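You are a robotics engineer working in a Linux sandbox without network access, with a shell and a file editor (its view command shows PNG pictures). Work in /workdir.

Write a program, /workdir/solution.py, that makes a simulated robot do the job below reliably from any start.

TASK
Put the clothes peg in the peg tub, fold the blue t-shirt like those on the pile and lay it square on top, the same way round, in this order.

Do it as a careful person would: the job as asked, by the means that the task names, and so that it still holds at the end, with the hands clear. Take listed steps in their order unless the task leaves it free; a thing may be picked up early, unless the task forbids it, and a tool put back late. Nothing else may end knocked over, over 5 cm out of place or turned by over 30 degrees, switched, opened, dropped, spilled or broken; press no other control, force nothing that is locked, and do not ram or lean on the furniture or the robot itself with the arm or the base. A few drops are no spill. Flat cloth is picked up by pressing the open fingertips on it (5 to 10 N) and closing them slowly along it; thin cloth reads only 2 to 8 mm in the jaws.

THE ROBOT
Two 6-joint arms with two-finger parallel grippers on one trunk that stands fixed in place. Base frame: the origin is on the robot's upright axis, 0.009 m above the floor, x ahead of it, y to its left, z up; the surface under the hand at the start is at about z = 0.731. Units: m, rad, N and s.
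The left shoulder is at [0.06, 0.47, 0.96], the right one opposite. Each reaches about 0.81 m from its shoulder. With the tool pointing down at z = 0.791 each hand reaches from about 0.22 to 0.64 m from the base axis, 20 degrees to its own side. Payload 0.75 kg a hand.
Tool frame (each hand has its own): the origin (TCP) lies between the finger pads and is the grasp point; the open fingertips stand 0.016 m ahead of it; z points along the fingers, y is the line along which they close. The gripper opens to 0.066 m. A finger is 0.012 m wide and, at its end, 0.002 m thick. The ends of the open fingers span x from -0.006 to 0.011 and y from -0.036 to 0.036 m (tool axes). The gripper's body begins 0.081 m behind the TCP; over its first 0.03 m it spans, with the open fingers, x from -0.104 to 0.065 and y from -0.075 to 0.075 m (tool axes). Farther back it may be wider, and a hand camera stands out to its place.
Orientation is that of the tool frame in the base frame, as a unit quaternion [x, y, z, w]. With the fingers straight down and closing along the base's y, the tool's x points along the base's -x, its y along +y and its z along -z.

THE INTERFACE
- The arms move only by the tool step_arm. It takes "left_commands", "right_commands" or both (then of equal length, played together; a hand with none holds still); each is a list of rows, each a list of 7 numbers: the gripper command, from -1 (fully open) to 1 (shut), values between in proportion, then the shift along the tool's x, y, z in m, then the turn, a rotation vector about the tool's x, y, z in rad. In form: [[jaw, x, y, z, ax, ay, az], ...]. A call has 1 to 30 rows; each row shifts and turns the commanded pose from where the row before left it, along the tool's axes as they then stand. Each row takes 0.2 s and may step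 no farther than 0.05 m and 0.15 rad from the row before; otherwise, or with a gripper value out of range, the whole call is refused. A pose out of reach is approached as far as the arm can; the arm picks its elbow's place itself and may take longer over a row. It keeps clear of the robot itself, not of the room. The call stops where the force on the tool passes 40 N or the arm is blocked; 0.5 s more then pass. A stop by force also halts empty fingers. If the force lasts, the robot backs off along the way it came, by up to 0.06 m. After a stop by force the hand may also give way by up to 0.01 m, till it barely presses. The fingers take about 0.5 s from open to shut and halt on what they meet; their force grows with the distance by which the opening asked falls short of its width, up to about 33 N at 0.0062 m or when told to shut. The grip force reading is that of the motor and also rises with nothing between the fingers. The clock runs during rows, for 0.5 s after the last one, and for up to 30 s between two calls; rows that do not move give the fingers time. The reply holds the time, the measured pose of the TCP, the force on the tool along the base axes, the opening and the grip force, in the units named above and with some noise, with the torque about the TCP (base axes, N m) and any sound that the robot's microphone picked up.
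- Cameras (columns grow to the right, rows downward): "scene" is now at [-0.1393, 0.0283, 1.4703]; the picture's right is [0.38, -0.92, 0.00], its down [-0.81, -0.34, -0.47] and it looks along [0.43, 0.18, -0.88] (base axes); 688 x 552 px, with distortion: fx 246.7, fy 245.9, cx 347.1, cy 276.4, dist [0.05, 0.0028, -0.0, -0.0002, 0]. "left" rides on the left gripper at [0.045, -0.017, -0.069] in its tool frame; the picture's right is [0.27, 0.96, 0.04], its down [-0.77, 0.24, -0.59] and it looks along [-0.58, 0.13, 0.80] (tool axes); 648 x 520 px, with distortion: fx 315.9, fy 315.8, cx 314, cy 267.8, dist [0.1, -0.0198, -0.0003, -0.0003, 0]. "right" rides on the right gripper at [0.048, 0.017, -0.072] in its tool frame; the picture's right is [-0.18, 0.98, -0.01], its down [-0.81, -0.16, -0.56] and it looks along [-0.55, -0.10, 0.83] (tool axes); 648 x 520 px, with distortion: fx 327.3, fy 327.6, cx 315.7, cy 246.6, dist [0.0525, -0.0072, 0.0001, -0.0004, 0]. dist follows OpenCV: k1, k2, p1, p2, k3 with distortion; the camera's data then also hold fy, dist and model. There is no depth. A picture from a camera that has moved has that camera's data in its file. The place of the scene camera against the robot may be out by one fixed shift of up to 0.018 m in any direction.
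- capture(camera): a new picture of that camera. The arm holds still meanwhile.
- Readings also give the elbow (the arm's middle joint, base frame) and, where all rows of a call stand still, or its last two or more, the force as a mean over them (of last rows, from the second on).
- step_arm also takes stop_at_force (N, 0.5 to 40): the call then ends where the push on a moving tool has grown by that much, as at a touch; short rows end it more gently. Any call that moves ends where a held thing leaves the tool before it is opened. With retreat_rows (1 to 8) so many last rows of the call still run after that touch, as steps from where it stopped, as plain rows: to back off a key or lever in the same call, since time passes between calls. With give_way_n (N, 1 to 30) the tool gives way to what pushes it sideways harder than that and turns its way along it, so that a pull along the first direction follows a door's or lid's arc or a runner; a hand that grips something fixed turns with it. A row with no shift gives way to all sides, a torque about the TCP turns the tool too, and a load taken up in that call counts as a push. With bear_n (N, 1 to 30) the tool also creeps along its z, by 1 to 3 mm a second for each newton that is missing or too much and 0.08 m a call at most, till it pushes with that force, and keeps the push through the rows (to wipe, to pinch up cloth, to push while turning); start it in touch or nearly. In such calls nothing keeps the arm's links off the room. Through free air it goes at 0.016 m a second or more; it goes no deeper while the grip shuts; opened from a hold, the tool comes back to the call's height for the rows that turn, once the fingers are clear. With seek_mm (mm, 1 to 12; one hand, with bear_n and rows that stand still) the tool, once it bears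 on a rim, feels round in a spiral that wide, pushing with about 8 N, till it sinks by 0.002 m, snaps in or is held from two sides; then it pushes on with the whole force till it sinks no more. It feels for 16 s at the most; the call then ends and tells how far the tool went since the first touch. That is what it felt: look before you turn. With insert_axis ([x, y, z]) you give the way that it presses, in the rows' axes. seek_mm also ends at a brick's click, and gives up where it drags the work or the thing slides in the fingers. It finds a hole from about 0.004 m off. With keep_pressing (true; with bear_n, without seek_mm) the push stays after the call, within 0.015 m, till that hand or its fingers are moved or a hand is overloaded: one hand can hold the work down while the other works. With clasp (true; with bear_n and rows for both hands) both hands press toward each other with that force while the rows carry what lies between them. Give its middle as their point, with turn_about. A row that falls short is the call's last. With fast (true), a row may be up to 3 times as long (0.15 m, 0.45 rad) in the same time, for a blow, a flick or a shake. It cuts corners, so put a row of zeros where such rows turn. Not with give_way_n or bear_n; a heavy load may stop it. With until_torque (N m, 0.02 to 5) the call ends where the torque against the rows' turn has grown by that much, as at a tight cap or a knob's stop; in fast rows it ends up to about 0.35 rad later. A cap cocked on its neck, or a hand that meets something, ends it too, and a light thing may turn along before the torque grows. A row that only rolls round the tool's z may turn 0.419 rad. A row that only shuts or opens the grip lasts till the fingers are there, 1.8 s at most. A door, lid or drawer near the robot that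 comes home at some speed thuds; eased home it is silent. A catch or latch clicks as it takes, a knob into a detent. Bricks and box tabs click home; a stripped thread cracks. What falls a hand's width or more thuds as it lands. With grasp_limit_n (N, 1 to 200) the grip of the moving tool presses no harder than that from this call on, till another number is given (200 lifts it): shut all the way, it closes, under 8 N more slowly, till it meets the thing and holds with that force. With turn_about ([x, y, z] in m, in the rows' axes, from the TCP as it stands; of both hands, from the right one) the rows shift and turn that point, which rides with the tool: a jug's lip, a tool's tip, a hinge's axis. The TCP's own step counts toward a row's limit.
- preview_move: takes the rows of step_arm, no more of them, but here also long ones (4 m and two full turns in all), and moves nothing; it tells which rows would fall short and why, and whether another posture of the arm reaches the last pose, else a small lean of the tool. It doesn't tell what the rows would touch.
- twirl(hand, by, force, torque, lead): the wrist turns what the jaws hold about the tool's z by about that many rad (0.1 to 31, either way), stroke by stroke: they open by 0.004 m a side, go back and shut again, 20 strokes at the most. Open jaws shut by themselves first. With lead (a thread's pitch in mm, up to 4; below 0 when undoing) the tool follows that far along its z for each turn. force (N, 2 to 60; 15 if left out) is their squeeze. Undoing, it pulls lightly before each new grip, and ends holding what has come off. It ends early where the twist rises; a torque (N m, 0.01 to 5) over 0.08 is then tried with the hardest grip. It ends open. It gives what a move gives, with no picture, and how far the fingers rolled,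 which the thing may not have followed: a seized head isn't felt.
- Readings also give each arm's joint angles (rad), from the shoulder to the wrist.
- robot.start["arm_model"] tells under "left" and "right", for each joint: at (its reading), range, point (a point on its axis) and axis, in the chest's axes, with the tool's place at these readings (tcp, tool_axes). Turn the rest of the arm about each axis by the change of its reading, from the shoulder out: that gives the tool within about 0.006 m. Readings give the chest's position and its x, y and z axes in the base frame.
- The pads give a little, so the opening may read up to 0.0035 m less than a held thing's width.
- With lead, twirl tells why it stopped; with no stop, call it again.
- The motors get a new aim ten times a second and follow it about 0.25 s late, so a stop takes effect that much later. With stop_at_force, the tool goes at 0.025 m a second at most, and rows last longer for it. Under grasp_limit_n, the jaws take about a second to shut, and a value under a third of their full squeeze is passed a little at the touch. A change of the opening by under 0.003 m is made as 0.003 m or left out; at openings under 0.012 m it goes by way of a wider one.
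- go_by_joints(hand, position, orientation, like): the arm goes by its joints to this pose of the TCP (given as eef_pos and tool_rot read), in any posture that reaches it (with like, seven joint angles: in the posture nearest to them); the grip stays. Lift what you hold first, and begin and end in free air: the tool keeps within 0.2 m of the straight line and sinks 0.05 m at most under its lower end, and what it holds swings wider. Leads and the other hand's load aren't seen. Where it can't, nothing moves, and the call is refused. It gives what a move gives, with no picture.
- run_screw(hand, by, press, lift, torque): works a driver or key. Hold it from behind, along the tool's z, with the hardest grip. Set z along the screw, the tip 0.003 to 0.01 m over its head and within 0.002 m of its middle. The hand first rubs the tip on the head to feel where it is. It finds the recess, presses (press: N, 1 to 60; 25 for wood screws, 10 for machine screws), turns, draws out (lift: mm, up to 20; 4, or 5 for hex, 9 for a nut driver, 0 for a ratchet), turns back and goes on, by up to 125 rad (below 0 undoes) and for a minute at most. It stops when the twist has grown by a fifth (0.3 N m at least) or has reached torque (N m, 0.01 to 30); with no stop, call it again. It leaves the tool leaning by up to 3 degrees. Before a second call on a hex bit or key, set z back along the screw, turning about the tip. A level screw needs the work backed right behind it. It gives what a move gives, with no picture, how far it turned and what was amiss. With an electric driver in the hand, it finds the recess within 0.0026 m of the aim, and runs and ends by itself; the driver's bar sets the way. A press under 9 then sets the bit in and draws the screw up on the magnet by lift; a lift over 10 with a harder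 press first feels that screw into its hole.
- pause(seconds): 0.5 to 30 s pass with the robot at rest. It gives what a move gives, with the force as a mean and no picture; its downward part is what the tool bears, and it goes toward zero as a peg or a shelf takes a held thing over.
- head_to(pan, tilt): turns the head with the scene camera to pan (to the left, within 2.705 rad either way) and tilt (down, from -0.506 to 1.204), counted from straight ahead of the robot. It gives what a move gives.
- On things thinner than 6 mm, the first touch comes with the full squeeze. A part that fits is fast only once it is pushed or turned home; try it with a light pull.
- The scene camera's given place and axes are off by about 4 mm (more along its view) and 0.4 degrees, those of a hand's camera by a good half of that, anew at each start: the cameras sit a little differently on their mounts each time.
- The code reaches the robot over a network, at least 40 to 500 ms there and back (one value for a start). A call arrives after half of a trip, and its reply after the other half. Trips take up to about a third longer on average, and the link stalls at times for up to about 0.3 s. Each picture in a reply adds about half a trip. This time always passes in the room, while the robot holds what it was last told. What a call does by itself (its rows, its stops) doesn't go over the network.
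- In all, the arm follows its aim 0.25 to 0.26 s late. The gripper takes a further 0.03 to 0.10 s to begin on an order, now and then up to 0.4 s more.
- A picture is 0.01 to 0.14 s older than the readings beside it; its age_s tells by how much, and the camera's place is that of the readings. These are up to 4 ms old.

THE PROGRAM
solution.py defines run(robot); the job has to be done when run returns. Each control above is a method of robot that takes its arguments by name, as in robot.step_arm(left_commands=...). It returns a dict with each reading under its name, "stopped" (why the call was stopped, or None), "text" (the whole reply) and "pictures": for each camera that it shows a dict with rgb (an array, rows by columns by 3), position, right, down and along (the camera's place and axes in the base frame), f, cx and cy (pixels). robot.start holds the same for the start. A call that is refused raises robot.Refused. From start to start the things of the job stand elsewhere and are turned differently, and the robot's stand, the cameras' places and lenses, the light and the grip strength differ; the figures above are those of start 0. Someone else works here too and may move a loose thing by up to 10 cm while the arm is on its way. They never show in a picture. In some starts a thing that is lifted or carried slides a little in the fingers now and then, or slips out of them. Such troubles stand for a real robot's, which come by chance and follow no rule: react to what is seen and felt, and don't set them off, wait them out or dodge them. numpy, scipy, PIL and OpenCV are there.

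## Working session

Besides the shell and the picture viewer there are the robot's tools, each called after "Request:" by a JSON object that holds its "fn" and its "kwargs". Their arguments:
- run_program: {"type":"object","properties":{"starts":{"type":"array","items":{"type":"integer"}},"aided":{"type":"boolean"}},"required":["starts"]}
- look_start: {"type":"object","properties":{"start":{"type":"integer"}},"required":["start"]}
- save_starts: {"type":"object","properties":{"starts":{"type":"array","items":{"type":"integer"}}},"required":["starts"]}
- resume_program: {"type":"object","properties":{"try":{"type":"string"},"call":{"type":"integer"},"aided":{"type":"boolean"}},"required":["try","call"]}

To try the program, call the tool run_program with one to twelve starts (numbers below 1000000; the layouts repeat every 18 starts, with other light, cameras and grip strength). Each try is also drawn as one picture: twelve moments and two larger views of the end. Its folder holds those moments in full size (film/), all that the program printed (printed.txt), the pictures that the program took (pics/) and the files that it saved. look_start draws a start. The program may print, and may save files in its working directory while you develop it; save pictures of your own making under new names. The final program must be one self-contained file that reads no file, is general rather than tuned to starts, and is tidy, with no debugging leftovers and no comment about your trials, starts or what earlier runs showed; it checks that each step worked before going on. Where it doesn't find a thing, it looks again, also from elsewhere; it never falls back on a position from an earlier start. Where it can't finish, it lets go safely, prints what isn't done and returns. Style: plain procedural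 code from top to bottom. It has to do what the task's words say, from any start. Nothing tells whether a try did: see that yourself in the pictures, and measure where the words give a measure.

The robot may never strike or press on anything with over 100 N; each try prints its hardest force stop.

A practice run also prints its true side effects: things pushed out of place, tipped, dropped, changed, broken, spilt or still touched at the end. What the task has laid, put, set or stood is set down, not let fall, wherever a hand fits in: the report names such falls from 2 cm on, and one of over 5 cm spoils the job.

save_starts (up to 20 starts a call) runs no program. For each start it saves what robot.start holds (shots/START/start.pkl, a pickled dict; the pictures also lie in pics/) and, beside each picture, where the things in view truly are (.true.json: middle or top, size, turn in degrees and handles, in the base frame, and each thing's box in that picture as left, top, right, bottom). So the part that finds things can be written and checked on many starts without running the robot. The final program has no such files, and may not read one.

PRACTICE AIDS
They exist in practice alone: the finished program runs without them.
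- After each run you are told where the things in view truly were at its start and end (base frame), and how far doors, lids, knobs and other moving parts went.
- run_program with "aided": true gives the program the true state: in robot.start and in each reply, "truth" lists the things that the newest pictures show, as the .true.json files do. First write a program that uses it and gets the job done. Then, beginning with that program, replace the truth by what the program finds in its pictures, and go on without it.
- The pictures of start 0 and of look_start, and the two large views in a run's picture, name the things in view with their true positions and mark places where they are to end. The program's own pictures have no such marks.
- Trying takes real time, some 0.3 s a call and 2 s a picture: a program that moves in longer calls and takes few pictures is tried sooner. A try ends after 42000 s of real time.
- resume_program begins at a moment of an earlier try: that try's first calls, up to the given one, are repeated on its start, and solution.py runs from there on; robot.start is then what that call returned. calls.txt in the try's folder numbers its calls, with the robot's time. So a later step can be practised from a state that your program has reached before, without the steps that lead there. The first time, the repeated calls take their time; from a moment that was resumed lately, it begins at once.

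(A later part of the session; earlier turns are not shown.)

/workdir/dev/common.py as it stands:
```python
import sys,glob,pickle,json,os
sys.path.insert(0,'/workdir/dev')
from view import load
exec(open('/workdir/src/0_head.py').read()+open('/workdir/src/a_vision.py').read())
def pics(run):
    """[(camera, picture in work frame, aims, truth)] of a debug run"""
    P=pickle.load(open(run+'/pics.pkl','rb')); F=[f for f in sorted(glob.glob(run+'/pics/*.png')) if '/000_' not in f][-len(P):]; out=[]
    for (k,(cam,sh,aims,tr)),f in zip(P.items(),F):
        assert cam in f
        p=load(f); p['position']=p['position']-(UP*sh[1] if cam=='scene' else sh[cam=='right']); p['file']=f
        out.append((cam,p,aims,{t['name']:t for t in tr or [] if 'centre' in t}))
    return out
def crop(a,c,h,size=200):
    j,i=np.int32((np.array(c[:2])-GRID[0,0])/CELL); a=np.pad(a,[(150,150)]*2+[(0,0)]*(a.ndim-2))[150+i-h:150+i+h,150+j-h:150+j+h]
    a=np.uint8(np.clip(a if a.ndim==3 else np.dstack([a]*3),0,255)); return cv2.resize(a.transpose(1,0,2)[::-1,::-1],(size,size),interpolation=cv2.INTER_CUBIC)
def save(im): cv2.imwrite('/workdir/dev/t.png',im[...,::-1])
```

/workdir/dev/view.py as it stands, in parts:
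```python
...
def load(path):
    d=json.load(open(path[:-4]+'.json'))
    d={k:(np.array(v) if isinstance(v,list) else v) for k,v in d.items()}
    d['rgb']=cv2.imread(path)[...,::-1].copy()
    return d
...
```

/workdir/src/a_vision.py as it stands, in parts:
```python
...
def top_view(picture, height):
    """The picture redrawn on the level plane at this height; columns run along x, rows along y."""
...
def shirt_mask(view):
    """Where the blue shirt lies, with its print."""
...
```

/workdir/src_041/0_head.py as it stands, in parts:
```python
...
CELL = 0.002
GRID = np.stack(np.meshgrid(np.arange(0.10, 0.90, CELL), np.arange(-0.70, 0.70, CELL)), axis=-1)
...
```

Request:
{"fn": "run_program", "kwargs": {"starts": [460,461,462,463,464,465,466,467,468,469,470,471]}}

```text
start 460: the program ran to its end; ended at 413 s after 243 calls; force stops 0; side effects: none; picture: runs/042_start460/film.png
truly, at the start (base frame, m): clothes peg middle [0.481, -0.145, 0.749], turned -36.0 degrees; peg tub top [0.57, 0.334, 0.745], turned -81.0 degrees; blue t-shirt middle [0.435, 0.069, 0.744], its own corners (two of the hem, then the upper outer ends) [[0.66, -0.109, 0.743], [0.671, 0.224, 0.743], [0.327, 0.32, 0.743], [0.313, -0.063, 0.762]], the middle of its top edge [0.233, 0.069, 0.743], 100% lying open; oil bottle middle [0.34, 0.419, 0.797], turned -100.0 degrees; peg tub middle [0.57, 0.334, 0.761], turned -81.0 degrees; folded yellow t-shirt middle [0.45, -0.346, 0.772], turned -89.0 degrees; folded white t-shirt middle [0.448, -0.342, 0.751], turned -92.0 degrees; vinegar bottle middle [0.465, 0.495, 0.797], turned -93.0 degrees; shaker cap middle [0.254, 0.444, 0.751], turned -135.0 degrees; shaker cap middle [0.267, 0.551, 0.751], turned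 -95.0 degrees
truly, at the end (base frame, m): clothes peg middle [0.566, 0.332, 0.753], turned -172.0 degrees; peg tub top [0.572, 0.333, 0.745], turned -81.0 degrees; blue t-shirt middle [0.435, -0.347, 0.798], its own corners (two of the hem, then the upper outer ends) [[0.526, -0.306, 0.784], [0.502, -0.344, 0.787], [0.481, -0.319, 0.783], [0.469, -0.384, 0.8]], the middle of its top edge [0.556, -0.347, 0.784], 28% lying open; oil bottle middle [0.34, 0.419, 0.797], turned -100.0 degrees; vinegar bottle middle [0.465, 0.495, 0.797], turned -93.0 degrees; shaker cap middle [0.267, 0.551, 0.751], turned -95.0 degrees; shaker cap middle [0.254, 0.444, 0.751], turned -135.0 degrees; pepper shaker middle [0.253, 0.612, 0.769], turned -72.0 degrees; cruet stand middle [0.397, 0.637, 0.816], turned -97.0 degrees; folded yellow t-shirt middle [0.45, -0.344, 0.772], turned -92.0 degrees; folded white t-shirt middle [0.449, -0.343, 0.751], turned -91.0 degrees; salt shaker middle [0.287, 0.695, 0.769], turned -50.0 degrees; red cap middle [0.541, 0.61, 0.752], turned -121.0 degrees; green cap middle [0.541, 0.679, 0.752], turned -123.0 degrees; peg tub middle [0.572, 0.333, 0.761], turned -81.0 degrees

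start 461: the program ran to its end; ended at 356 s after 207 calls; force stops 0; side effects: none; picture: runs/042_start461/film.png
truly, at the start (base frame, m): clothes peg middle [0.557, -0.247, 0.756], turned -19.0 degrees; peg tub top [0.514, 0.291, 0.752], turned -111.0 degrees; blue t-shirt middle [0.417, -0.033, 0.751], its own corners (two of the hem, then the upper outer ends) [[0.638, -0.214, 0.75], [0.568, -0.014, 0.775], [0.324, 0.23, 0.751], [0.287, -0.273, 0.75]], the middle of its top edge [0.218, -0.015, 0.75], 99% lying open; oil bottle middle [0.366, 0.344, 0.804], turned -129.0 degrees; shaker cap middle [0.251, 0.384, 0.758], turned -48.0 degrees; vinegar bottle middle [0.442, 0.38, 0.804], turned -94.0 degrees; peg tub middle [0.514, 0.291, 0.769], turned -111.0 degrees; folded yellow t-shirt middle [0.383, -0.418, 0.779], turned -74.0 degrees; folded white t-shirt middle [0.381, -0.414, 0.758], turned -76.0 degrees
truly, at the end (base frame, m): clothes peg middle [0.523, 0.294, 0.76], turned 160.0 degrees; peg tub top [0.515, 0.291, 0.752], turned -111.0 degrees; blue t-shirt middle [0.387, -0.416, 0.803], its own corners (two of the hem, then the upper outer ends) [[0.464, -0.385, 0.794], [0.471, -0.41, 0.791], [0.421, -0.388, 0.791], [0.417, -0.447, 0.809]], the middle of its top edge [0.498, -0.403, 0.79], 28% lying open; folded yellow t-shirt middle [0.386, -0.418, 0.779], turned -78.0 degrees; salt shaker middle [0.296, 0.565, 0.776], turned -100.0 degrees; cruet stand middle [0.436, 0.523, 0.823], turned -106.0 degrees; vinegar bottle middle [0.442, 0.38, 0.804], turned -94.0 degrees; pepper shaker middle [0.263, 0.515, 0.776], turned -88.0 degrees; shaker cap middle [0.292, 0.463, 0.758], turned -94.0 degrees; folded white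 t-shirt middle [0.388, -0.413, 0.758], turned -80.0 degrees; oil bottle middle [0.366, 0.344, 0.804], turned -129.0 degrees; red cap middle [0.514, 0.405, 0.759], turned -51.0 degrees; shaker cap middle [0.251, 0.384, 0.758], turned -48.0 degrees; green cap middle [0.571, 0.53, 0.759], turned -92.0 degrees; peg tub middle [0.515, 0.291, 0.769], turned -111.0 degrees; napkin middle [0.455, 0.829, 0.751], its own corners [[0.294, 1.021, 0.751], [0.267, 0.679, 0.751], [0.607, 0.645, 0.753], [0.635, 0.987, 0.751]], 100% lying open

start 462: the program ran to its end; ended at 378 s after 188 calls; force stops 0; side effects: none; picture: runs/042_start462/film.png
truly, at the start (base frame, m): clothes peg middle [0.462, -0.138, 0.746], turned 12.0 degrees; peg tub top [0.472, 0.372, 0.742], turned -57.0 degrees; blue t-shirt middle [0.41, 0.064, 0.74], its own corners (two of the hem, then the upper outer ends) [[0.65, -0.091, 0.74], [0.634, 0.242, 0.74], [0.284, 0.311, 0.741], [0.308, -0.193, 0.741]], the middle of its top edge [0.208, 0.055, 0.74], 100% lying open; peg tub middle [0.472, 0.372, 0.759], turned -57.0 degrees; vinegar bottle middle [0.427, 0.47, 0.788], turned -69.0 degrees; oil bottle middle [0.323, 0.46, 0.788], turned -103.0 degrees; folded yellow t-shirt middle [0.421, -0.323, 0.769], turned -84.0 degrees; red cap middle [0.464, 0.592, 0.748], turned -126.0 degrees; folded white t-shirt middle [0.421, -0.318, 0.748], turned -87.0 degrees; cruet stand middle [0.321, 0.615, 0.805], turned -97.0 degrees
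truly, at the end (base frame, m): clothes peg middle [0.474, 0.379, 0.75], turned -146.0 degrees; peg tub top [0.474, 0.374, 0.742], turned -57.0 degrees; blue t-shirt middle [0.42, -0.327, 0.792], its own corners (two of the hem, then the upper outer ends) [[0.501, -0.298, 0.781], [0.498, -0.347, 0.785], [0.471, -0.29, 0.781], [0.45, -0.366, 0.789]], the middle of its top edge [0.54, -0.309, 0.78], 30% lying open; oil bottle middle [0.323, 0.46, 0.788], turned -103.0 degrees; vinegar bottle middle [0.427, 0.47, 0.788], turned -69.0 degrees; cruet stand middle [0.321, 0.615, 0.805], turned -97.0 degrees; red cap middle [0.464, 0.592, 0.748], turned -126.0 degrees; pepper shaker middle [0.213, 0.609, 0.763], turned -72.0 degrees; folded yellow t-shirt middle [0.426, -0.323, 0.769], turned -89.0 degrees; peg tub middle [0.474, 0.374, 0.759], turned -57.0 degrees; salt shaker middle [0.223, 0.679, 0.763], turned -79.0 degrees; folded white t-shirt middle [0.427, -0.324, 0.748], turned -89.0 degrees; green cap middle [0.468, 0.702, 0.748], turned -85.0 degrees; cruet leaflet middle [0.69, 0.719, 0.863], turned -87.0 degrees

start 463: the program ran to its end; ended at 339 s after 204 calls; force stops 0; side effects: none; picture: runs/042_start463/film.png
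truly, at the start (base frame, m): clothes peg middle [0.55, -0.177, 0.745], turned 5.0 degrees; peg tub top [0.456, 0.373, 0.741], turned -84.0 degrees; blue t-shirt middle [0.416, 0.059, 0.74], its own corners (two of the hem, then the upper outer ends) [[0.646, -0.106, 0.739], [0.584, 0.095, 0.75], [0.311, 0.314, 0.738], [0.298, -0.189, 0.74]], the middle of its top edge [0.214, 0.065, 0.739], 100% lying open; peg tub middle [0.456, 0.373, 0.758], turned -84.0 degrees; vinegar bottle middle [0.454, 0.49, 0.787], turned -81.0 degrees; oil bottle middle [0.356, 0.449, 0.787], turned -129.0 degrees; red cap middle [0.515, 0.581, 0.747], turned -50.0 degrees; shaker cap middle [0.241, 0.462, 0.746], turned -35.0 degrees; folded yellow t-shirt middle [0.339, -0.333, 0.768], turned -94.0 degrees; cruet stand middle [0.372, 0.607, 0.803], turned -91.0 degrees; folded white t-shirt middle [0.338, -0.333, 0.747], turned -97.0 degrees; shaker cap middle [0.239, 0.55, 0.746], turned -109.0 degrees; pepper shaker middle [0.241, 0.619, 0.762], turned -74.0 degrees; green cap middle [0.462, 0.702, 0.747], turned -144.0 degrees
truly, at the end (base frame, m): clothes peg middle [0.455, 0.38, 0.75], turned -172.0 degrees; peg tub top [0.457, 0.372, 0.741], turned -84.0 degrees; blue t-shirt middle [0.356, -0.344, 0.791], its own corners (two of the hem, then the upper outer ends) [[0.445, -0.334, 0.781], [0.429, -0.373, 0.786], [0.418, -0.327, 0.78], [0.378, -0.389, 0.796]], the middle of its top edge [0.469, -0.356, 0.777], 29% lying open; oil bottle middle [0.356, 0.449, 0.787], turned -129.0 degrees; vinegar bottle middle [0.454, 0.49, 0.787], turned -81.0 degrees; cruet stand middle [0.372, 0.607, 0.803], turned -91.0 degrees; shaker cap middle [0.239, 0.55, 0.746], turned -109.0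 degrees; pepper shaker middle [0.241, 0.619, 0.762], turned -74.0 degrees; folded yellow t-shirt middle [0.353, -0.339, 0.768], turned -100.0 degrees; shaker cap middle [0.241, 0.462, 0.746], turned -35.0 degrees; salt shaker middle [0.275, 0.669, 0.762], turned -71.0 degrees; red cap middle [0.515, 0.581, 0.747], turned -50.0 degrees; peg tub middle [0.457, 0.372, 0.758], turned -84.0 degrees; folded white t-shirt middle [0.351, -0.345, 0.747], turned -101.0 degrees; green cap middle [0.462, 0.702, 0.747], turned -144.0 degrees; cruet leaflet middle [0.731, 0.699, 0.873], turned -91.0 degrees

start 464: the program ran to its end; ended at 355 s after 230 calls; force stops 0; side effects: none; picture: runs/042_start464/film.png
truly, at the start (base frame, m): clothes peg middle [0.481, -0.272, 0.752], turned -9.0 degrees; peg tub top [0.555, 0.27, 0.747], turned -105.0 degrees; blue t-shirt middle [0.423, -0.048, 0.747], its own corners (two of the hem, then the upper outer ends) [[0.635, -0.234, 0.745], [0.67, 0.098, 0.745], [0.299, 0.167, 0.745], [0.28, -0.279, 0.746]], the middle of its top edge [0.228, -0.018, 0.745], 98% lying open; folded yellow t-shirt middle [0.315, -0.41, 0.775], turned -106.0 degrees; folded white t-shirt middle [0.313, -0.411, 0.753], turned -108.0 degrees; oil bottle middle [0.366, 0.331, 0.798], turned -41.0 degrees; shaker cap middle [0.289, 0.361, 0.753], turned -102.0 degrees
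truly, at the end (base frame, m): clothes peg middle [0.558, 0.273, 0.756], turned 171.0 degrees; peg tub top [0.557, 0.269, 0.747], turned -105.0 degrees; blue t-shirt middle [0.335, -0.418, 0.798], its own corners (two of the hem, then the upper outer ends) [[0.432, -0.437, 0.786], [0.391, -0.454, 0.787], [0.384, -0.404, 0.786], [0.345, -0.456, 0.794]], the middle of its top edge [0.439, -0.476, 0.787], 30% lying open; pepper shaker middle [0.299, 0.522, 0.771], turned -139.0 degrees; salt shaker middle [0.328, 0.596, 0.771], turned -103.0 degrees; folded yellow t-shirt middle [0.346, -0.415, 0.775], turned -114.0 degrees; shaker cap middle [0.314, 0.466, 0.753], turned -110.0 degrees; cruet stand middle [0.435, 0.504, 0.816], turned -96.0 degrees; oil bottle middle [0.366, 0.331, 0.798], turned -41.0 degrees; folded white t-shirt middle [0.343, -0.413, 0.753], turned -115.0 degrees; shaker cap middle [0.289, 0.361, 0.753], turned -102.0 degrees; vinegar bottle middle [0.528, 0.374, 0.798], turned -111.0 degrees; red cap middle [0.576, 0.422, 0.754], turned -44.0 degrees; green cap middle [0.598, 0.514, 0.754], turned -111.0 degrees; peg tub middle [0.557, 0.269, 0.763], turned -105.0 degrees; napkin middle [0.489, 0.815, 0.746], its own corners [[0.336, 1.012, 0.747], [0.296, 0.671, 0.746], [0.634, 0.625, 0.748], [0.674, 0.966, 0.746]], 100% lying open

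start 465: the program ran to its end; ended at 330 s after 214 calls; force stops 0; side effects: none; picture: runs/042_start465/film.png
truly, at the start (base frame, m): clothes peg middle [0.478, -0.207, 0.741], turned -40.0 degrees; peg tub top [0.655, 0.264, 0.737], turned -119.0 degrees; blue t-shirt middle [0.417, 0.033, 0.737], its own corners (two of the hem, then the upper outer ends) [[0.633, -0.156, 0.735], [0.662, 0.176, 0.736], [0.323, 0.289, 0.735], [0.266, -0.108, 0.759]], the middle of its top edge [0.216, 0.044, 0.735], 100% lying open; folded yellow t-shirt middle [0.344, -0.365, 0.765], turned -91.0 degrees; oil bottle middle [0.345, 0.395, 0.789], turned -69.0 degrees; folded white t-shirt middle [0.345, -0.361, 0.743], turned -94.0 degrees; shaker cap middle [0.245, 0.452, 0.743], turned -61.0 degrees; vinegar bottle middle [0.493, 0.453, 0.789], turned -141.0 degrees
truly, at the end (base frame, m): clothes peg middle [0.652, 0.266, 0.745], turned 155.0 degrees; peg tub top [0.655, 0.264, 0.737], turned -119.0 degrees; blue t-shirt middle [0.336, -0.359, 0.787], its own corners (two of the hem, then the upper outer ends) [[0.417, -0.341, 0.777], [0.411, -0.397, 0.78], [0.392, -0.328, 0.776], [0.362, -0.393, 0.783]], the middle of its top edge [0.46, -0.359, 0.776], 30% lying open; oil bottle middle [0.345, 0.395, 0.789], turned -69.0 degrees; pepper shaker middle [0.301, 0.588, 0.762], turned -95.0 degrees; vinegar bottle middle [0.493, 0.453, 0.789], turned -141.0 degrees; cruet stand middle [0.414, 0.579, 0.808], turned -95.0 degrees; shaker cap middle [0.294, 0.525, 0.743], turned -95.0 degrees; folded yellow t-shirt middle [0.345, -0.362, 0.765], turned -92.0 degrees; shaker cap middle [0.245, 0.452, 0.743], turned -61.0 degrees; salt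 shaker middle [0.269, 0.645, 0.762], turned -88.0 degrees; folded white t-shirt middle [0.348, -0.359, 0.743], turned -93.0 degrees; red cap middle [0.55, 0.553, 0.745], turned -136.0 degrees; green cap middle [0.541, 0.664, 0.745], turned -111.0 degrees

start 466: the program ran to its end; ended at 422 s after 261 calls; force stops 0; side effects: none; picture: runs/042_start466/film.png
truly, at the start (base frame, m): clothes peg middle [0.557, -0.142, 0.741], turned 7.0 degrees; peg tub top [0.534, 0.378, 0.737], turned -54.0 degrees; blue t-shirt middle [0.433, 0.049, 0.735], its own corners (two of the hem, then the upper outer ends) [[0.668, -0.113, 0.735], [0.541, 0.128, 0.751], [0.319, 0.301, 0.735], [0.321, -0.203, 0.736]], the middle of its top edge [0.233, 0.049, 0.735], 100% lying open; oil bottle middle [0.33, 0.399, 0.785], turned -108.0 degrees; peg tub middle [0.534, 0.378, 0.754], turned -54.0 degrees; vinegar bottle middle [0.465, 0.475, 0.785], turned -64.0 degrees; shaker cap middle [0.258, 0.444, 0.742], turned -117.0 degrees; folded yellow t-shirt middle [0.451, -0.335, 0.764], turned -85.0 degrees; red cap middle [0.532, 0.517, 0.743], turned -55.0 degrees; folded white t-shirt middle [0.451, -0.329, 0.743], turned -88.0 degrees; shaker cap middle [0.227, 0.545, 0.742], turned -36.0 degrees; cruet stand middle [0.379, 0.61, 0.803], turned -75.0 degrees
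truly, at the end (base frame, m): clothes peg middle [0.535, 0.378, 0.746], turned -144.0 degrees; peg tub top [0.537, 0.378, 0.737], turned -54.0 degrees; blue t-shirt middle [0.449, -0.343, 0.787], its own corners (two of the hem, then the upper outer ends) [[0.531, -0.317, 0.777], [0.522, -0.356, 0.779], [0.493, -0.301, 0.783], [0.495, -0.382, 0.784]], the middle of its top edge [0.57, -0.333, 0.776], 30% lying open; vinegar bottle middle [0.465, 0.475, 0.785], turned -64.0 degrees; oil bottle middle [0.33, 0.399, 0.785], turned -108.0 degrees; cruet stand middle [0.379, 0.61, 0.803], turned -75.0 degrees; shaker cap middle [0.258, 0.444, 0.742], turned -117.0 degrees; shaker cap middle [0.227, 0.545, 0.742], turned -36.0 degrees; pepper shaker middle [0.227, 0.615, 0.759], turned -119.0 degrees; red cap middle [0.532, 0.517, 0.743], turned -55.0 degrees; folded yellow t-shirt middle [0.461, -0.341, 0.764], turned -87.0 degrees; salt shaker middle [0.242, 0.681, 0.759], turned -44.0 degrees; folded white t-shirt middle [0.46, -0.334, 0.743], turned -88.0 degrees; peg tub middle [0.537, 0.378, 0.754], turned -54.0 degrees; green cap middle [0.537, 0.672, 0.743], turned -84.0 degrees; cruet leaflet middle [0.745, 0.689, 0.862], turned -90.0 degrees

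start 467: the program ran to its end; ended at 383 s after 232 calls; force stops 0; side effects: none; picture: runs/042_start467/film.png
truly, at the start (base frame, m): clothes peg middle [0.574, -0.192, 0.755], turned 0.0 degrees; peg tub top [0.531, 0.345, 0.751], turned -101.0 degrees; blue t-shirt middle [0.429, 0.012, 0.75], its own corners (two of the hem, then the upper outer ends) [[0.668, -0.144, 0.748], [0.533, 0.052, 0.758], [0.312, 0.266, 0.749], [0.324, -0.239, 0.749]], the middle of its top edge [0.23, 0.011, 0.748], 98% lying open; oil bottle middle [0.334, 0.398, 0.799], turned -66.0 degrees; folded yellow t-shirt middle [0.441, -0.367, 0.778], turned -84.0 degrees; folded white t-shirt middle [0.441, -0.362, 0.757], turned -87.0 degrees; shaker cap middle [0.244, 0.394, 0.756], turned -78.0 degrees; vinegar bottle middle [0.422, 0.408, 0.799], turned -111.0 degrees; peg tub middle [0.531, 0.345, 0.767], turned -101.0 degrees; shaker cap middle [0.228, 0.489, 0.756], turned -98.0 degrees
truly, at the end (base frame, m): clothes peg middle [0.536, 0.347, 0.759], turned 173.0 degrees; peg tub top [0.534, 0.345, 0.751], turned -101.0 degrees; blue t-shirt middle [0.449, -0.372, 0.803], its own corners (two of the hem, then the upper outer ends) [[0.529, -0.339, 0.79], [0.525, -0.388, 0.793], [0.505, -0.333, 0.792], [0.477, -0.395, 0.8]], the middle of its top edge [0.569, -0.378, 0.785], 29% lying open; vinegar bottle middle [0.422, 0.408, 0.799], turned -111.0 degrees; oil bottle middle [0.334, 0.398, 0.799], turned -66.0 degrees; cruet stand middle [0.383, 0.575, 0.817], turned -99.0 degrees; folded yellow t-shirt middle [0.449, -0.37, 0.778], turned -92.0 degrees; salt shaker middle [0.289, 0.646, 0.773], turned -130.0 degrees; pepper shaker middle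 [0.234, 0.597, 0.773], turned -39.0 degrees; shaker cap middle [0.228, 0.489, 0.756], turned -98.0 degrees; green cap middle [0.499, 0.601, 0.757], turned -127.0 degrees; folded white t-shirt middle [0.45, -0.371, 0.757], turned -92.0 degrees; red cap middle [0.541, 0.479, 0.757], turned -115.0 degrees; shaker cap middle [0.244, 0.394, 0.756], turned -78.0 degrees; peg tub middle [0.534, 0.345, 0.767], turned -101.0 degrees; cruet leaflet middle [0.728, 0.663, 0.875], turned -89.0 degrees

start 468: the program ran to its end; ended at 305 s after 188 calls; force stops 0; side effects: none; picture: runs/042_start468/film.png
truly, at the start (base frame, m): clothes peg middle [0.473, -0.148, 0.739], turned -20.0 degrees; peg tub top [0.525, 0.372, 0.735], turned -113.0 degrees; blue t-shirt middle [0.422, 0.097, 0.734], its own corners (two of the hem, then the upper outer ends) [[0.66, -0.057, 0.733], [0.641, 0.274, 0.733], [0.289, 0.337, 0.733], [0.39, -0.059, 0.757]], the middle of its top edge [0.221, 0.079, 0.733], 100% lying open; peg tub middle [0.525, 0.372, 0.752], turned -113.0 degrees; vinegar bottle middle [0.403, 0.491, 0.787], turned -99.0 degrees; oil bottle middle [0.29, 0.473, 0.787], turned -74.0 degrees; folded yellow t-shirt middle [0.413, -0.313, 0.762], turned -79.0 degrees; folded white t-shirt middle [0.412, -0.306, 0.741], turned -82.0 degrees; shaker cap middle [0.227, 0.518, 0.741], turned -61.0 degrees; red cap middle [0.48, 0.6, 0.742], turned -106.0 degrees; cruet stand middle [0.343, 0.656, 0.806], turned -89.0 degrees
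truly, at the end (base frame, m): clothes peg middle [0.521, 0.375, 0.744], turned 160.0 degrees; peg tub top [0.525, 0.372, 0.735], turned -113.0 degrees; blue t-shirt middle [0.409, -0.302, 0.786], its own corners (two of the hem, then the upper outer ends) [[0.482, -0.211, 0.774], [0.487, -0.322, 0.776], [0.471, -0.281, 0.774], [0.441, -0.254, 0.774]], the middle of its top edge [0.526, -0.291, 0.774], 32% lying open; vinegar bottle middle [0.403, 0.491, 0.787], turned -99.0 degrees; oil bottle middle [0.29, 0.473, 0.787], turned -74.0 degrees; cruet stand middle [0.343, 0.656, 0.806], turned -89.0 degrees; shaker cap middle [0.227, 0.518, 0.741], turned -61.0 degrees; red cap middle [0.48, 0.6, 0.742], turned -106.0 degrees; folded yellow t-shirt middle [0.416, -0.312, 0.762], turned -84.0 degrees; peg tub middle [0.525, 0.372, 0.752], turned -113.0 degrees; folded white t-shirt middle [0.416, -0.303, 0.741], turned -85.0 degrees; green cap middle [0.447, 0.732, 0.742], turned -76.0 degrees; salt shaker middle [0.189, 0.712, 0.759], turned -51.0 degrees; cruet leaflet middle [0.678, 0.754, 0.86], turned -85.0 degrees
Not done: folding the t-shirt neatly onto the pile (the folded t-shirt does not lie square on the pile).

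start 469: the program ran to its end; ended at 321 s after 202 calls; force stops 0; side effects: none; picture: runs/042_start469/film.png
truly, at the start (base frame, m): clothes peg middle [0.644, -0.111, 0.742], turned 12.0 degrees; peg tub top [0.457, 0.377, 0.737], turned -50.0 degrees; blue t-shirt middle [0.414, 0.082, 0.736], its own corners (two of the hem, then the upper outer ends) [[0.658, -0.051, 0.735], [0.618, 0.278, 0.735], [0.378, 0.163, 0.748], [0.321, -0.174, 0.735]], the middle of its top edge [0.213, 0.07, 0.735], 95% lying open; peg tub middle [0.457, 0.377, 0.752], turned -50.0 degrees; oil bottle middle [0.283, 0.422, 0.786], turned -77.0 degrees; vinegar bottle middle [0.372, 0.475, 0.786], turned -89.0 degrees; folded yellow t-shirt middle [0.395, -0.312, 0.764], turned -77.0 degrees; folded white t-shirt middle [0.394, -0.304, 0.743], turned -79.0 degrees; red cap middle [0.425, 0.536, 0.744], turned -118.0 degrees; cruet stand middle [0.3, 0.626, 0.804], turned -84.0 degrees; green cap middle [0.441, 0.643, 0.744], turned -104.0 degrees
truly, at the end (base frame, m): clothes peg middle [0.452, 0.371, 0.745], turned -141.0 degrees; peg tub top [0.457, 0.377, 0.737], turned -50.0 degrees; blue t-shirt middle [0.393, -0.308, 0.789], its own corners (two of the hem, then the upper outer ends) [[0.468, -0.276, 0.782], [0.459, -0.333, 0.793], [0.443, -0.271, 0.776], [0.401, -0.332, 0.797]], the middle of its top edge [0.511, -0.304, 0.775], 27% lying open; vinegar bottle middle [0.372, 0.475, 0.786], turned -89.0 degrees; oil bottle middle [0.283, 0.422, 0.786], turned -77.0 degrees; red cap middle [0.425, 0.536, 0.744], turned -118.0 degrees; cruet stand middle [0.3, 0.626, 0.804], turned -84.0 degrees; peg tub middle [0.457, 0.377, 0.752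], turned -50.0 degrees; green cap middle [0.441, 0.643, 0.744], turned -104.0 degrees; folded yellow t-shirt middle [0.395, -0.314, 0.764], turned -79.0 degrees; folded white t-shirt middle [0.397, -0.306, 0.743], turned -80.0 degrees; cruet leaflet middle [0.646, 0.759, 0.856], turned -84.0 degrees

start 470: the program ran to its end; ended at 337 s after 210 calls; force stops 0; side effects: none; picture: runs/042_start470/film.png
truly, at the start (base frame, m): clothes peg middle [0.546, -0.133, 0.743], turned 3.0 degrees; peg tub top [0.541, 0.366, 0.739], turned -102.0 degrees; blue t-shirt middle [0.438, 0.065, 0.737], its own corners (two of the hem, then the upper outer ends) [[0.673, -0.096, 0.737], [0.666, 0.236, 0.737], [0.318, 0.315, 0.738], [0.328, -0.189, 0.738]], the middle of its top edge [0.235, 0.061, 0.737], 100% lying open; oil bottle middle [0.385, 0.476, 0.79], turned -104.0 degrees; vinegar bottle middle [0.465, 0.481, 0.79], turned -73.0 degrees; folded yellow t-shirt middle [0.37, -0.349, 0.766], turned -97.0 degrees; peg tub middle [0.541, 0.366, 0.754], turned -102.0 degrees; folded white t-shirt middle [0.368, -0.352, 0.745], turned -100.0 degrees; shaker cap middle [0.246, 0.43, 0.745], turned -131.0 degrees; red cap middle [0.538, 0.557, 0.746], turned -97.0 degrees; cruet stand middle [0.378, 0.609, 0.809], turned -89.0 degrees; shaker cap middle [0.225, 0.555, 0.745], turned -72.0 degrees; green cap middle [0.527, 0.627, 0.746], turned -91.0 degrees; pepper shaker middle [0.256, 0.617, 0.763], turned -100.0 degrees
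truly, at the end (base frame, m): clothes peg middle [0.537, 0.363, 0.747], turned 177.0 degrees; peg tub top [0.542, 0.365, 0.739], turned -102.0 degrees; blue t-shirt middle [0.372, -0.354, 0.788], its own corners (two of the hem, then the upper outer ends) [[0.46, -0.358, 0.778], [0.452, -0.4, 0.778], [0.436, -0.341, 0.778], [0.371, -0.388, 0.785]], the middle of its top edge [0.487, -0.378, 0.778], 30% lying open; oil bottle middle [0.385, 0.476, 0.79], turned -104.0 degrees; vinegar bottle middle [0.465, 0.481, 0.79], turned -73.0 degrees; cruet stand middle [0.378, 0.609, 0.809], turned -89.0 degrees; pepper shaker middle [0.256, 0.617, 0.763], turned -100.0 degrees; folded yellow t-shirt middle [0.378, -0.354, 0.766], turned -105.0 degrees; shaker cap middle [0.225, 0.555, 0.745], turned -72.0 degrees; shaker cap middle [0.246, 0.43, 0.745], turned -131.0 degrees; folded white t-shirt middle [0.376, -0.355, 0.745], turned -106.0 degrees; salt shaker middle [0.232, 0.678, 0.763], turned -50.0 degrees; red cap middle [0.538, 0.557, 0.746], turned -97.0 degrees; green cap middle [0.527, 0.627, 0.746], turned -91.0 degrees; peg tub middle [0.542, 0.365, 0.754], turned -102.0 degrees

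start 471: the program ran to its end; ended at 298 s after 181 calls; force stops 0; side effects: none; picture: runs/042_start471/film.png
truly, at the start (base frame, m): clothes peg middle [0.485, -0.141, 0.743], turned -14.0 degrees; peg tub top [0.563, 0.371, 0.739], turned -56.0 degrees; blue t-shirt middle [0.428, 0.076, 0.739], its own corners (two of the hem, then the upper outer ends) [[0.664, -0.081, 0.737], [0.643, 0.25, 0.737], [0.29, 0.312, 0.737], [0.368, -0.065, 0.763]], the middle of its top edge [0.224, 0.053, 0.737], 94% lying open; oil bottle middle [0.339, 0.437, 0.786], turned -117.0 degrees; folded yellow t-shirt middle [0.405, -0.332, 0.766], turned -72.0 degrees; vinegar bottle middle [0.426, 0.437, 0.786], turned -137.0 degrees; folded white t-shirt middle [0.403, -0.323, 0.745], turned -75.0 degrees; peg tub middle [0.563, 0.371, 0.755], turned -56.0 degrees; shaker cap middle [0.233, 0.454, 0.744], turned -75.0 degrees
truly, at the end (base frame, m): clothes peg middle [0.56, 0.375, 0.747], turned -146.0 degrees; peg tub top [0.563, 0.372, 0.739], turned -56.0 degrees; blue t-shirt middle [0.396, -0.326, 0.789], its own corners (two of the hem, then the upper outer ends) [[0.473, -0.281, 0.778], [0.47, -0.324, 0.78], [0.427, -0.278, 0.777], [0.432, -0.341, 0.786]], the middle of its top edge [0.512, -0.305, 0.778], 29% lying open; oil bottle middle [0.339, 0.437, 0.786], turned -117.0 degrees; vinegar bottle middle [0.426, 0.437, 0.786], turned -137.0 degrees; cruet stand middle [0.351, 0.622, 0.803], turned -66.0 degrees; shaker cap middle [0.237, 0.525, 0.744], turned -95.0 degrees; shaker cap middle [0.233, 0.454, 0.744], turned -75.0 degrees; pepper shaker middle [0.238, 0.615, 0.761], turned -68.0 degrees; red cap middle [0.471,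 0.603, 0.745], turned -105.0 degrees; folded yellow t-shirt middle [0.404, -0.32, 0.766], turned -76.0 degrees; folded white t-shirt middle [0.404, -0.315, 0.745], turned -77.0 degrees; salt shaker middle [0.19, 0.654, 0.761], turned -112.0 degrees; green cap middle [0.458, 0.693, 0.745], turned -96.0 degrees; peg tub middle [0.563, 0.372, 0.755], turned -56.0 degrees; cruet leaflet middle [0.698, 0.727, 0.872], turned -87.0 degrees
```

```bash
cd /workdir && cp solution.py final_042.py && cat dev/u.py && python3 dev/u.py 042
```

```text
"""u.py PREFIX : last scene picture of unaided runs, round the packet"""
exec(open('/workdir/dev/common.py').read())
S=int(os.environ.get('S',250)); ims=[]
for run in sorted(sum([glob.glob('/workdir/runs/'+a+'*') for a in sys.argv[1:]],[])):
    p=load(sorted(glob.glob(run+'/pics/*scene.png'))[-1]); v=top_view(p,.795); m=shirt_mask(v)
    c=GRID[m].mean(0) if m.sum()*CELL**2<.07 else (.38,-.33)
    im=crop(v,c,90,S); cv2.putText(im,run.split('start')[-1],(4,16),0,.55,(255,255,255),2); ims.append(im)
C=int(os.environ.get('C',6)); ims+=[0*ims[0]]*(-len(ims)%C); save(np.vstack([np.hstack(ims[i:i+C]) for i in range(0,len(ims),C)]))
```

View /workdir/dev/t.png

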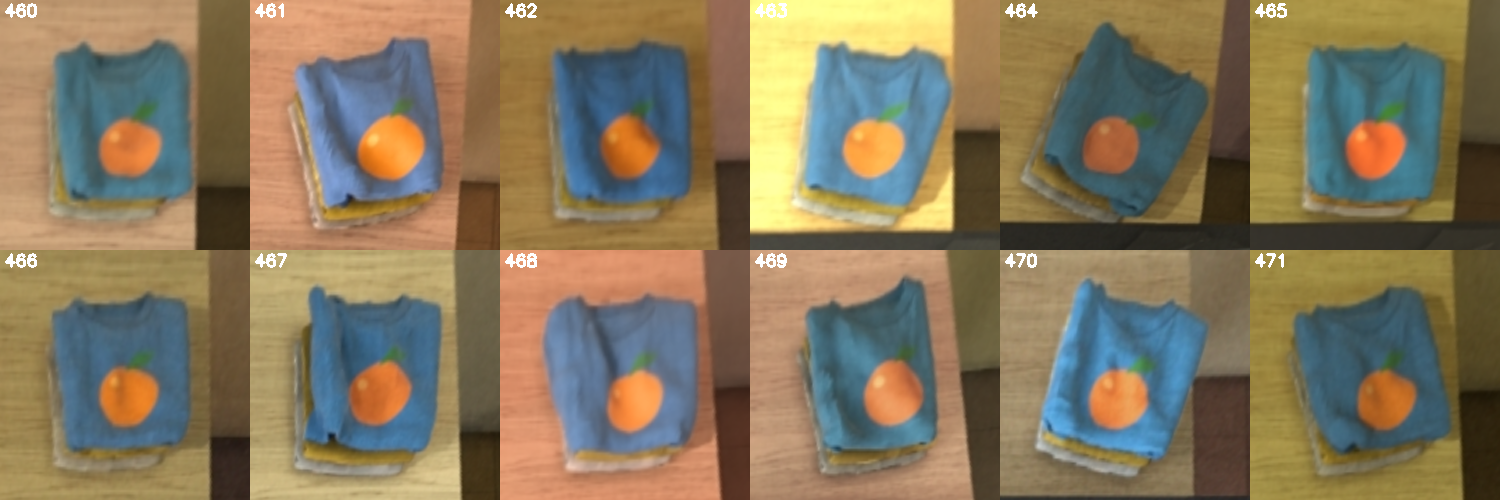

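```bash
cd /workdir && cat dev/seq.py; for s in 467 468; do grep -n "capture" runs/042_start$s/calls.txt | tail -12 | cut -c1-70 | paste - - -; done
```

```text
"""seq.py RUN.. : last N scene pictures"""
exec(open('/workdir/dev/common.py').read())
S=int(os.environ.get('S',190)); N=int(os.environ.get('N',9)); rows=[]
for run in sys.argv[1:]:
    ims=[]
    for f in sorted(glob.glob('/workdir/runs/'+run+'/pics/*scene.png'))[-N:]:
        im=crop(top_view(load(f),.775),(.39,-.2),150,S); cv2.putText(im,run[-3:]+' '+os.path.basename(f)[:3],(4,16),0,.5,(255,255,255),1); ims.append(im)
    rows+=[np.hstack(ims[:N//2]),np.hstack(ims[N//2:])]
save(np.vstack(rows))
92:92 136.7 s capture	98:98 155.7 s capture	110:110 180.9 s capture
126:126 209.8 s capture	127:127 211.3 s capture	149:149 249.2 s capture
162:162 270.1 s capture	163:163 270.4 s capture	187:187 305.3 s capture
204:204 331.0 s capture	222:222 360.3 s capture	232:232 383.0 s capture
67:67 91.0 s capture	68:68 92.1 s capture	69:69 93.4 s capture
92:92 135.8 s capture	98:98 154.8 s capture	122:122 190.7 s capture
123:123 192.1 s capture	148:148 233.1 s capture	161:161 253.7 s capture
162:162 254.0 s capture	171:171 275.6 s capture	184:184 300.4 s capture
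```

```bash
cd /workdir && cat > dev/sq2.py <<'EOF'
"""sq2.py RUN:call,call.. : chosen scene pictures"""
exec(open('/workdir/dev/common.py').read())
S=int(os.environ.get('S',330)); rows=[]
for a in sys.argv[1:]:
    run,calls=a.split(':'); ims=[]
    F=sorted(glob.glob('/workdir/runs/'+run+'/pics/*scene.png'))
    for c in calls.split(','):
        f=F[int(c)]; v=top_view(load(f),.775); m=shirt_mask(v)
        im=crop(v,GRID[m].mean(0),140 if m.sum()*CELL**2>.06 else 100,S); cv2.putText(im,run[-3:]+' '+os.path.basename(f)[:3],(4,16),0,.5,(255,255,255),1); ims.append(im)
    rows.append(np.hstack(ims))
save(np.vstack(rows))
EOF
python3 dev/sq2.py 042_start467:-8,-7,-6,-1 042_start468:-6,-5,-4,-1
```

```text
(no output)
```

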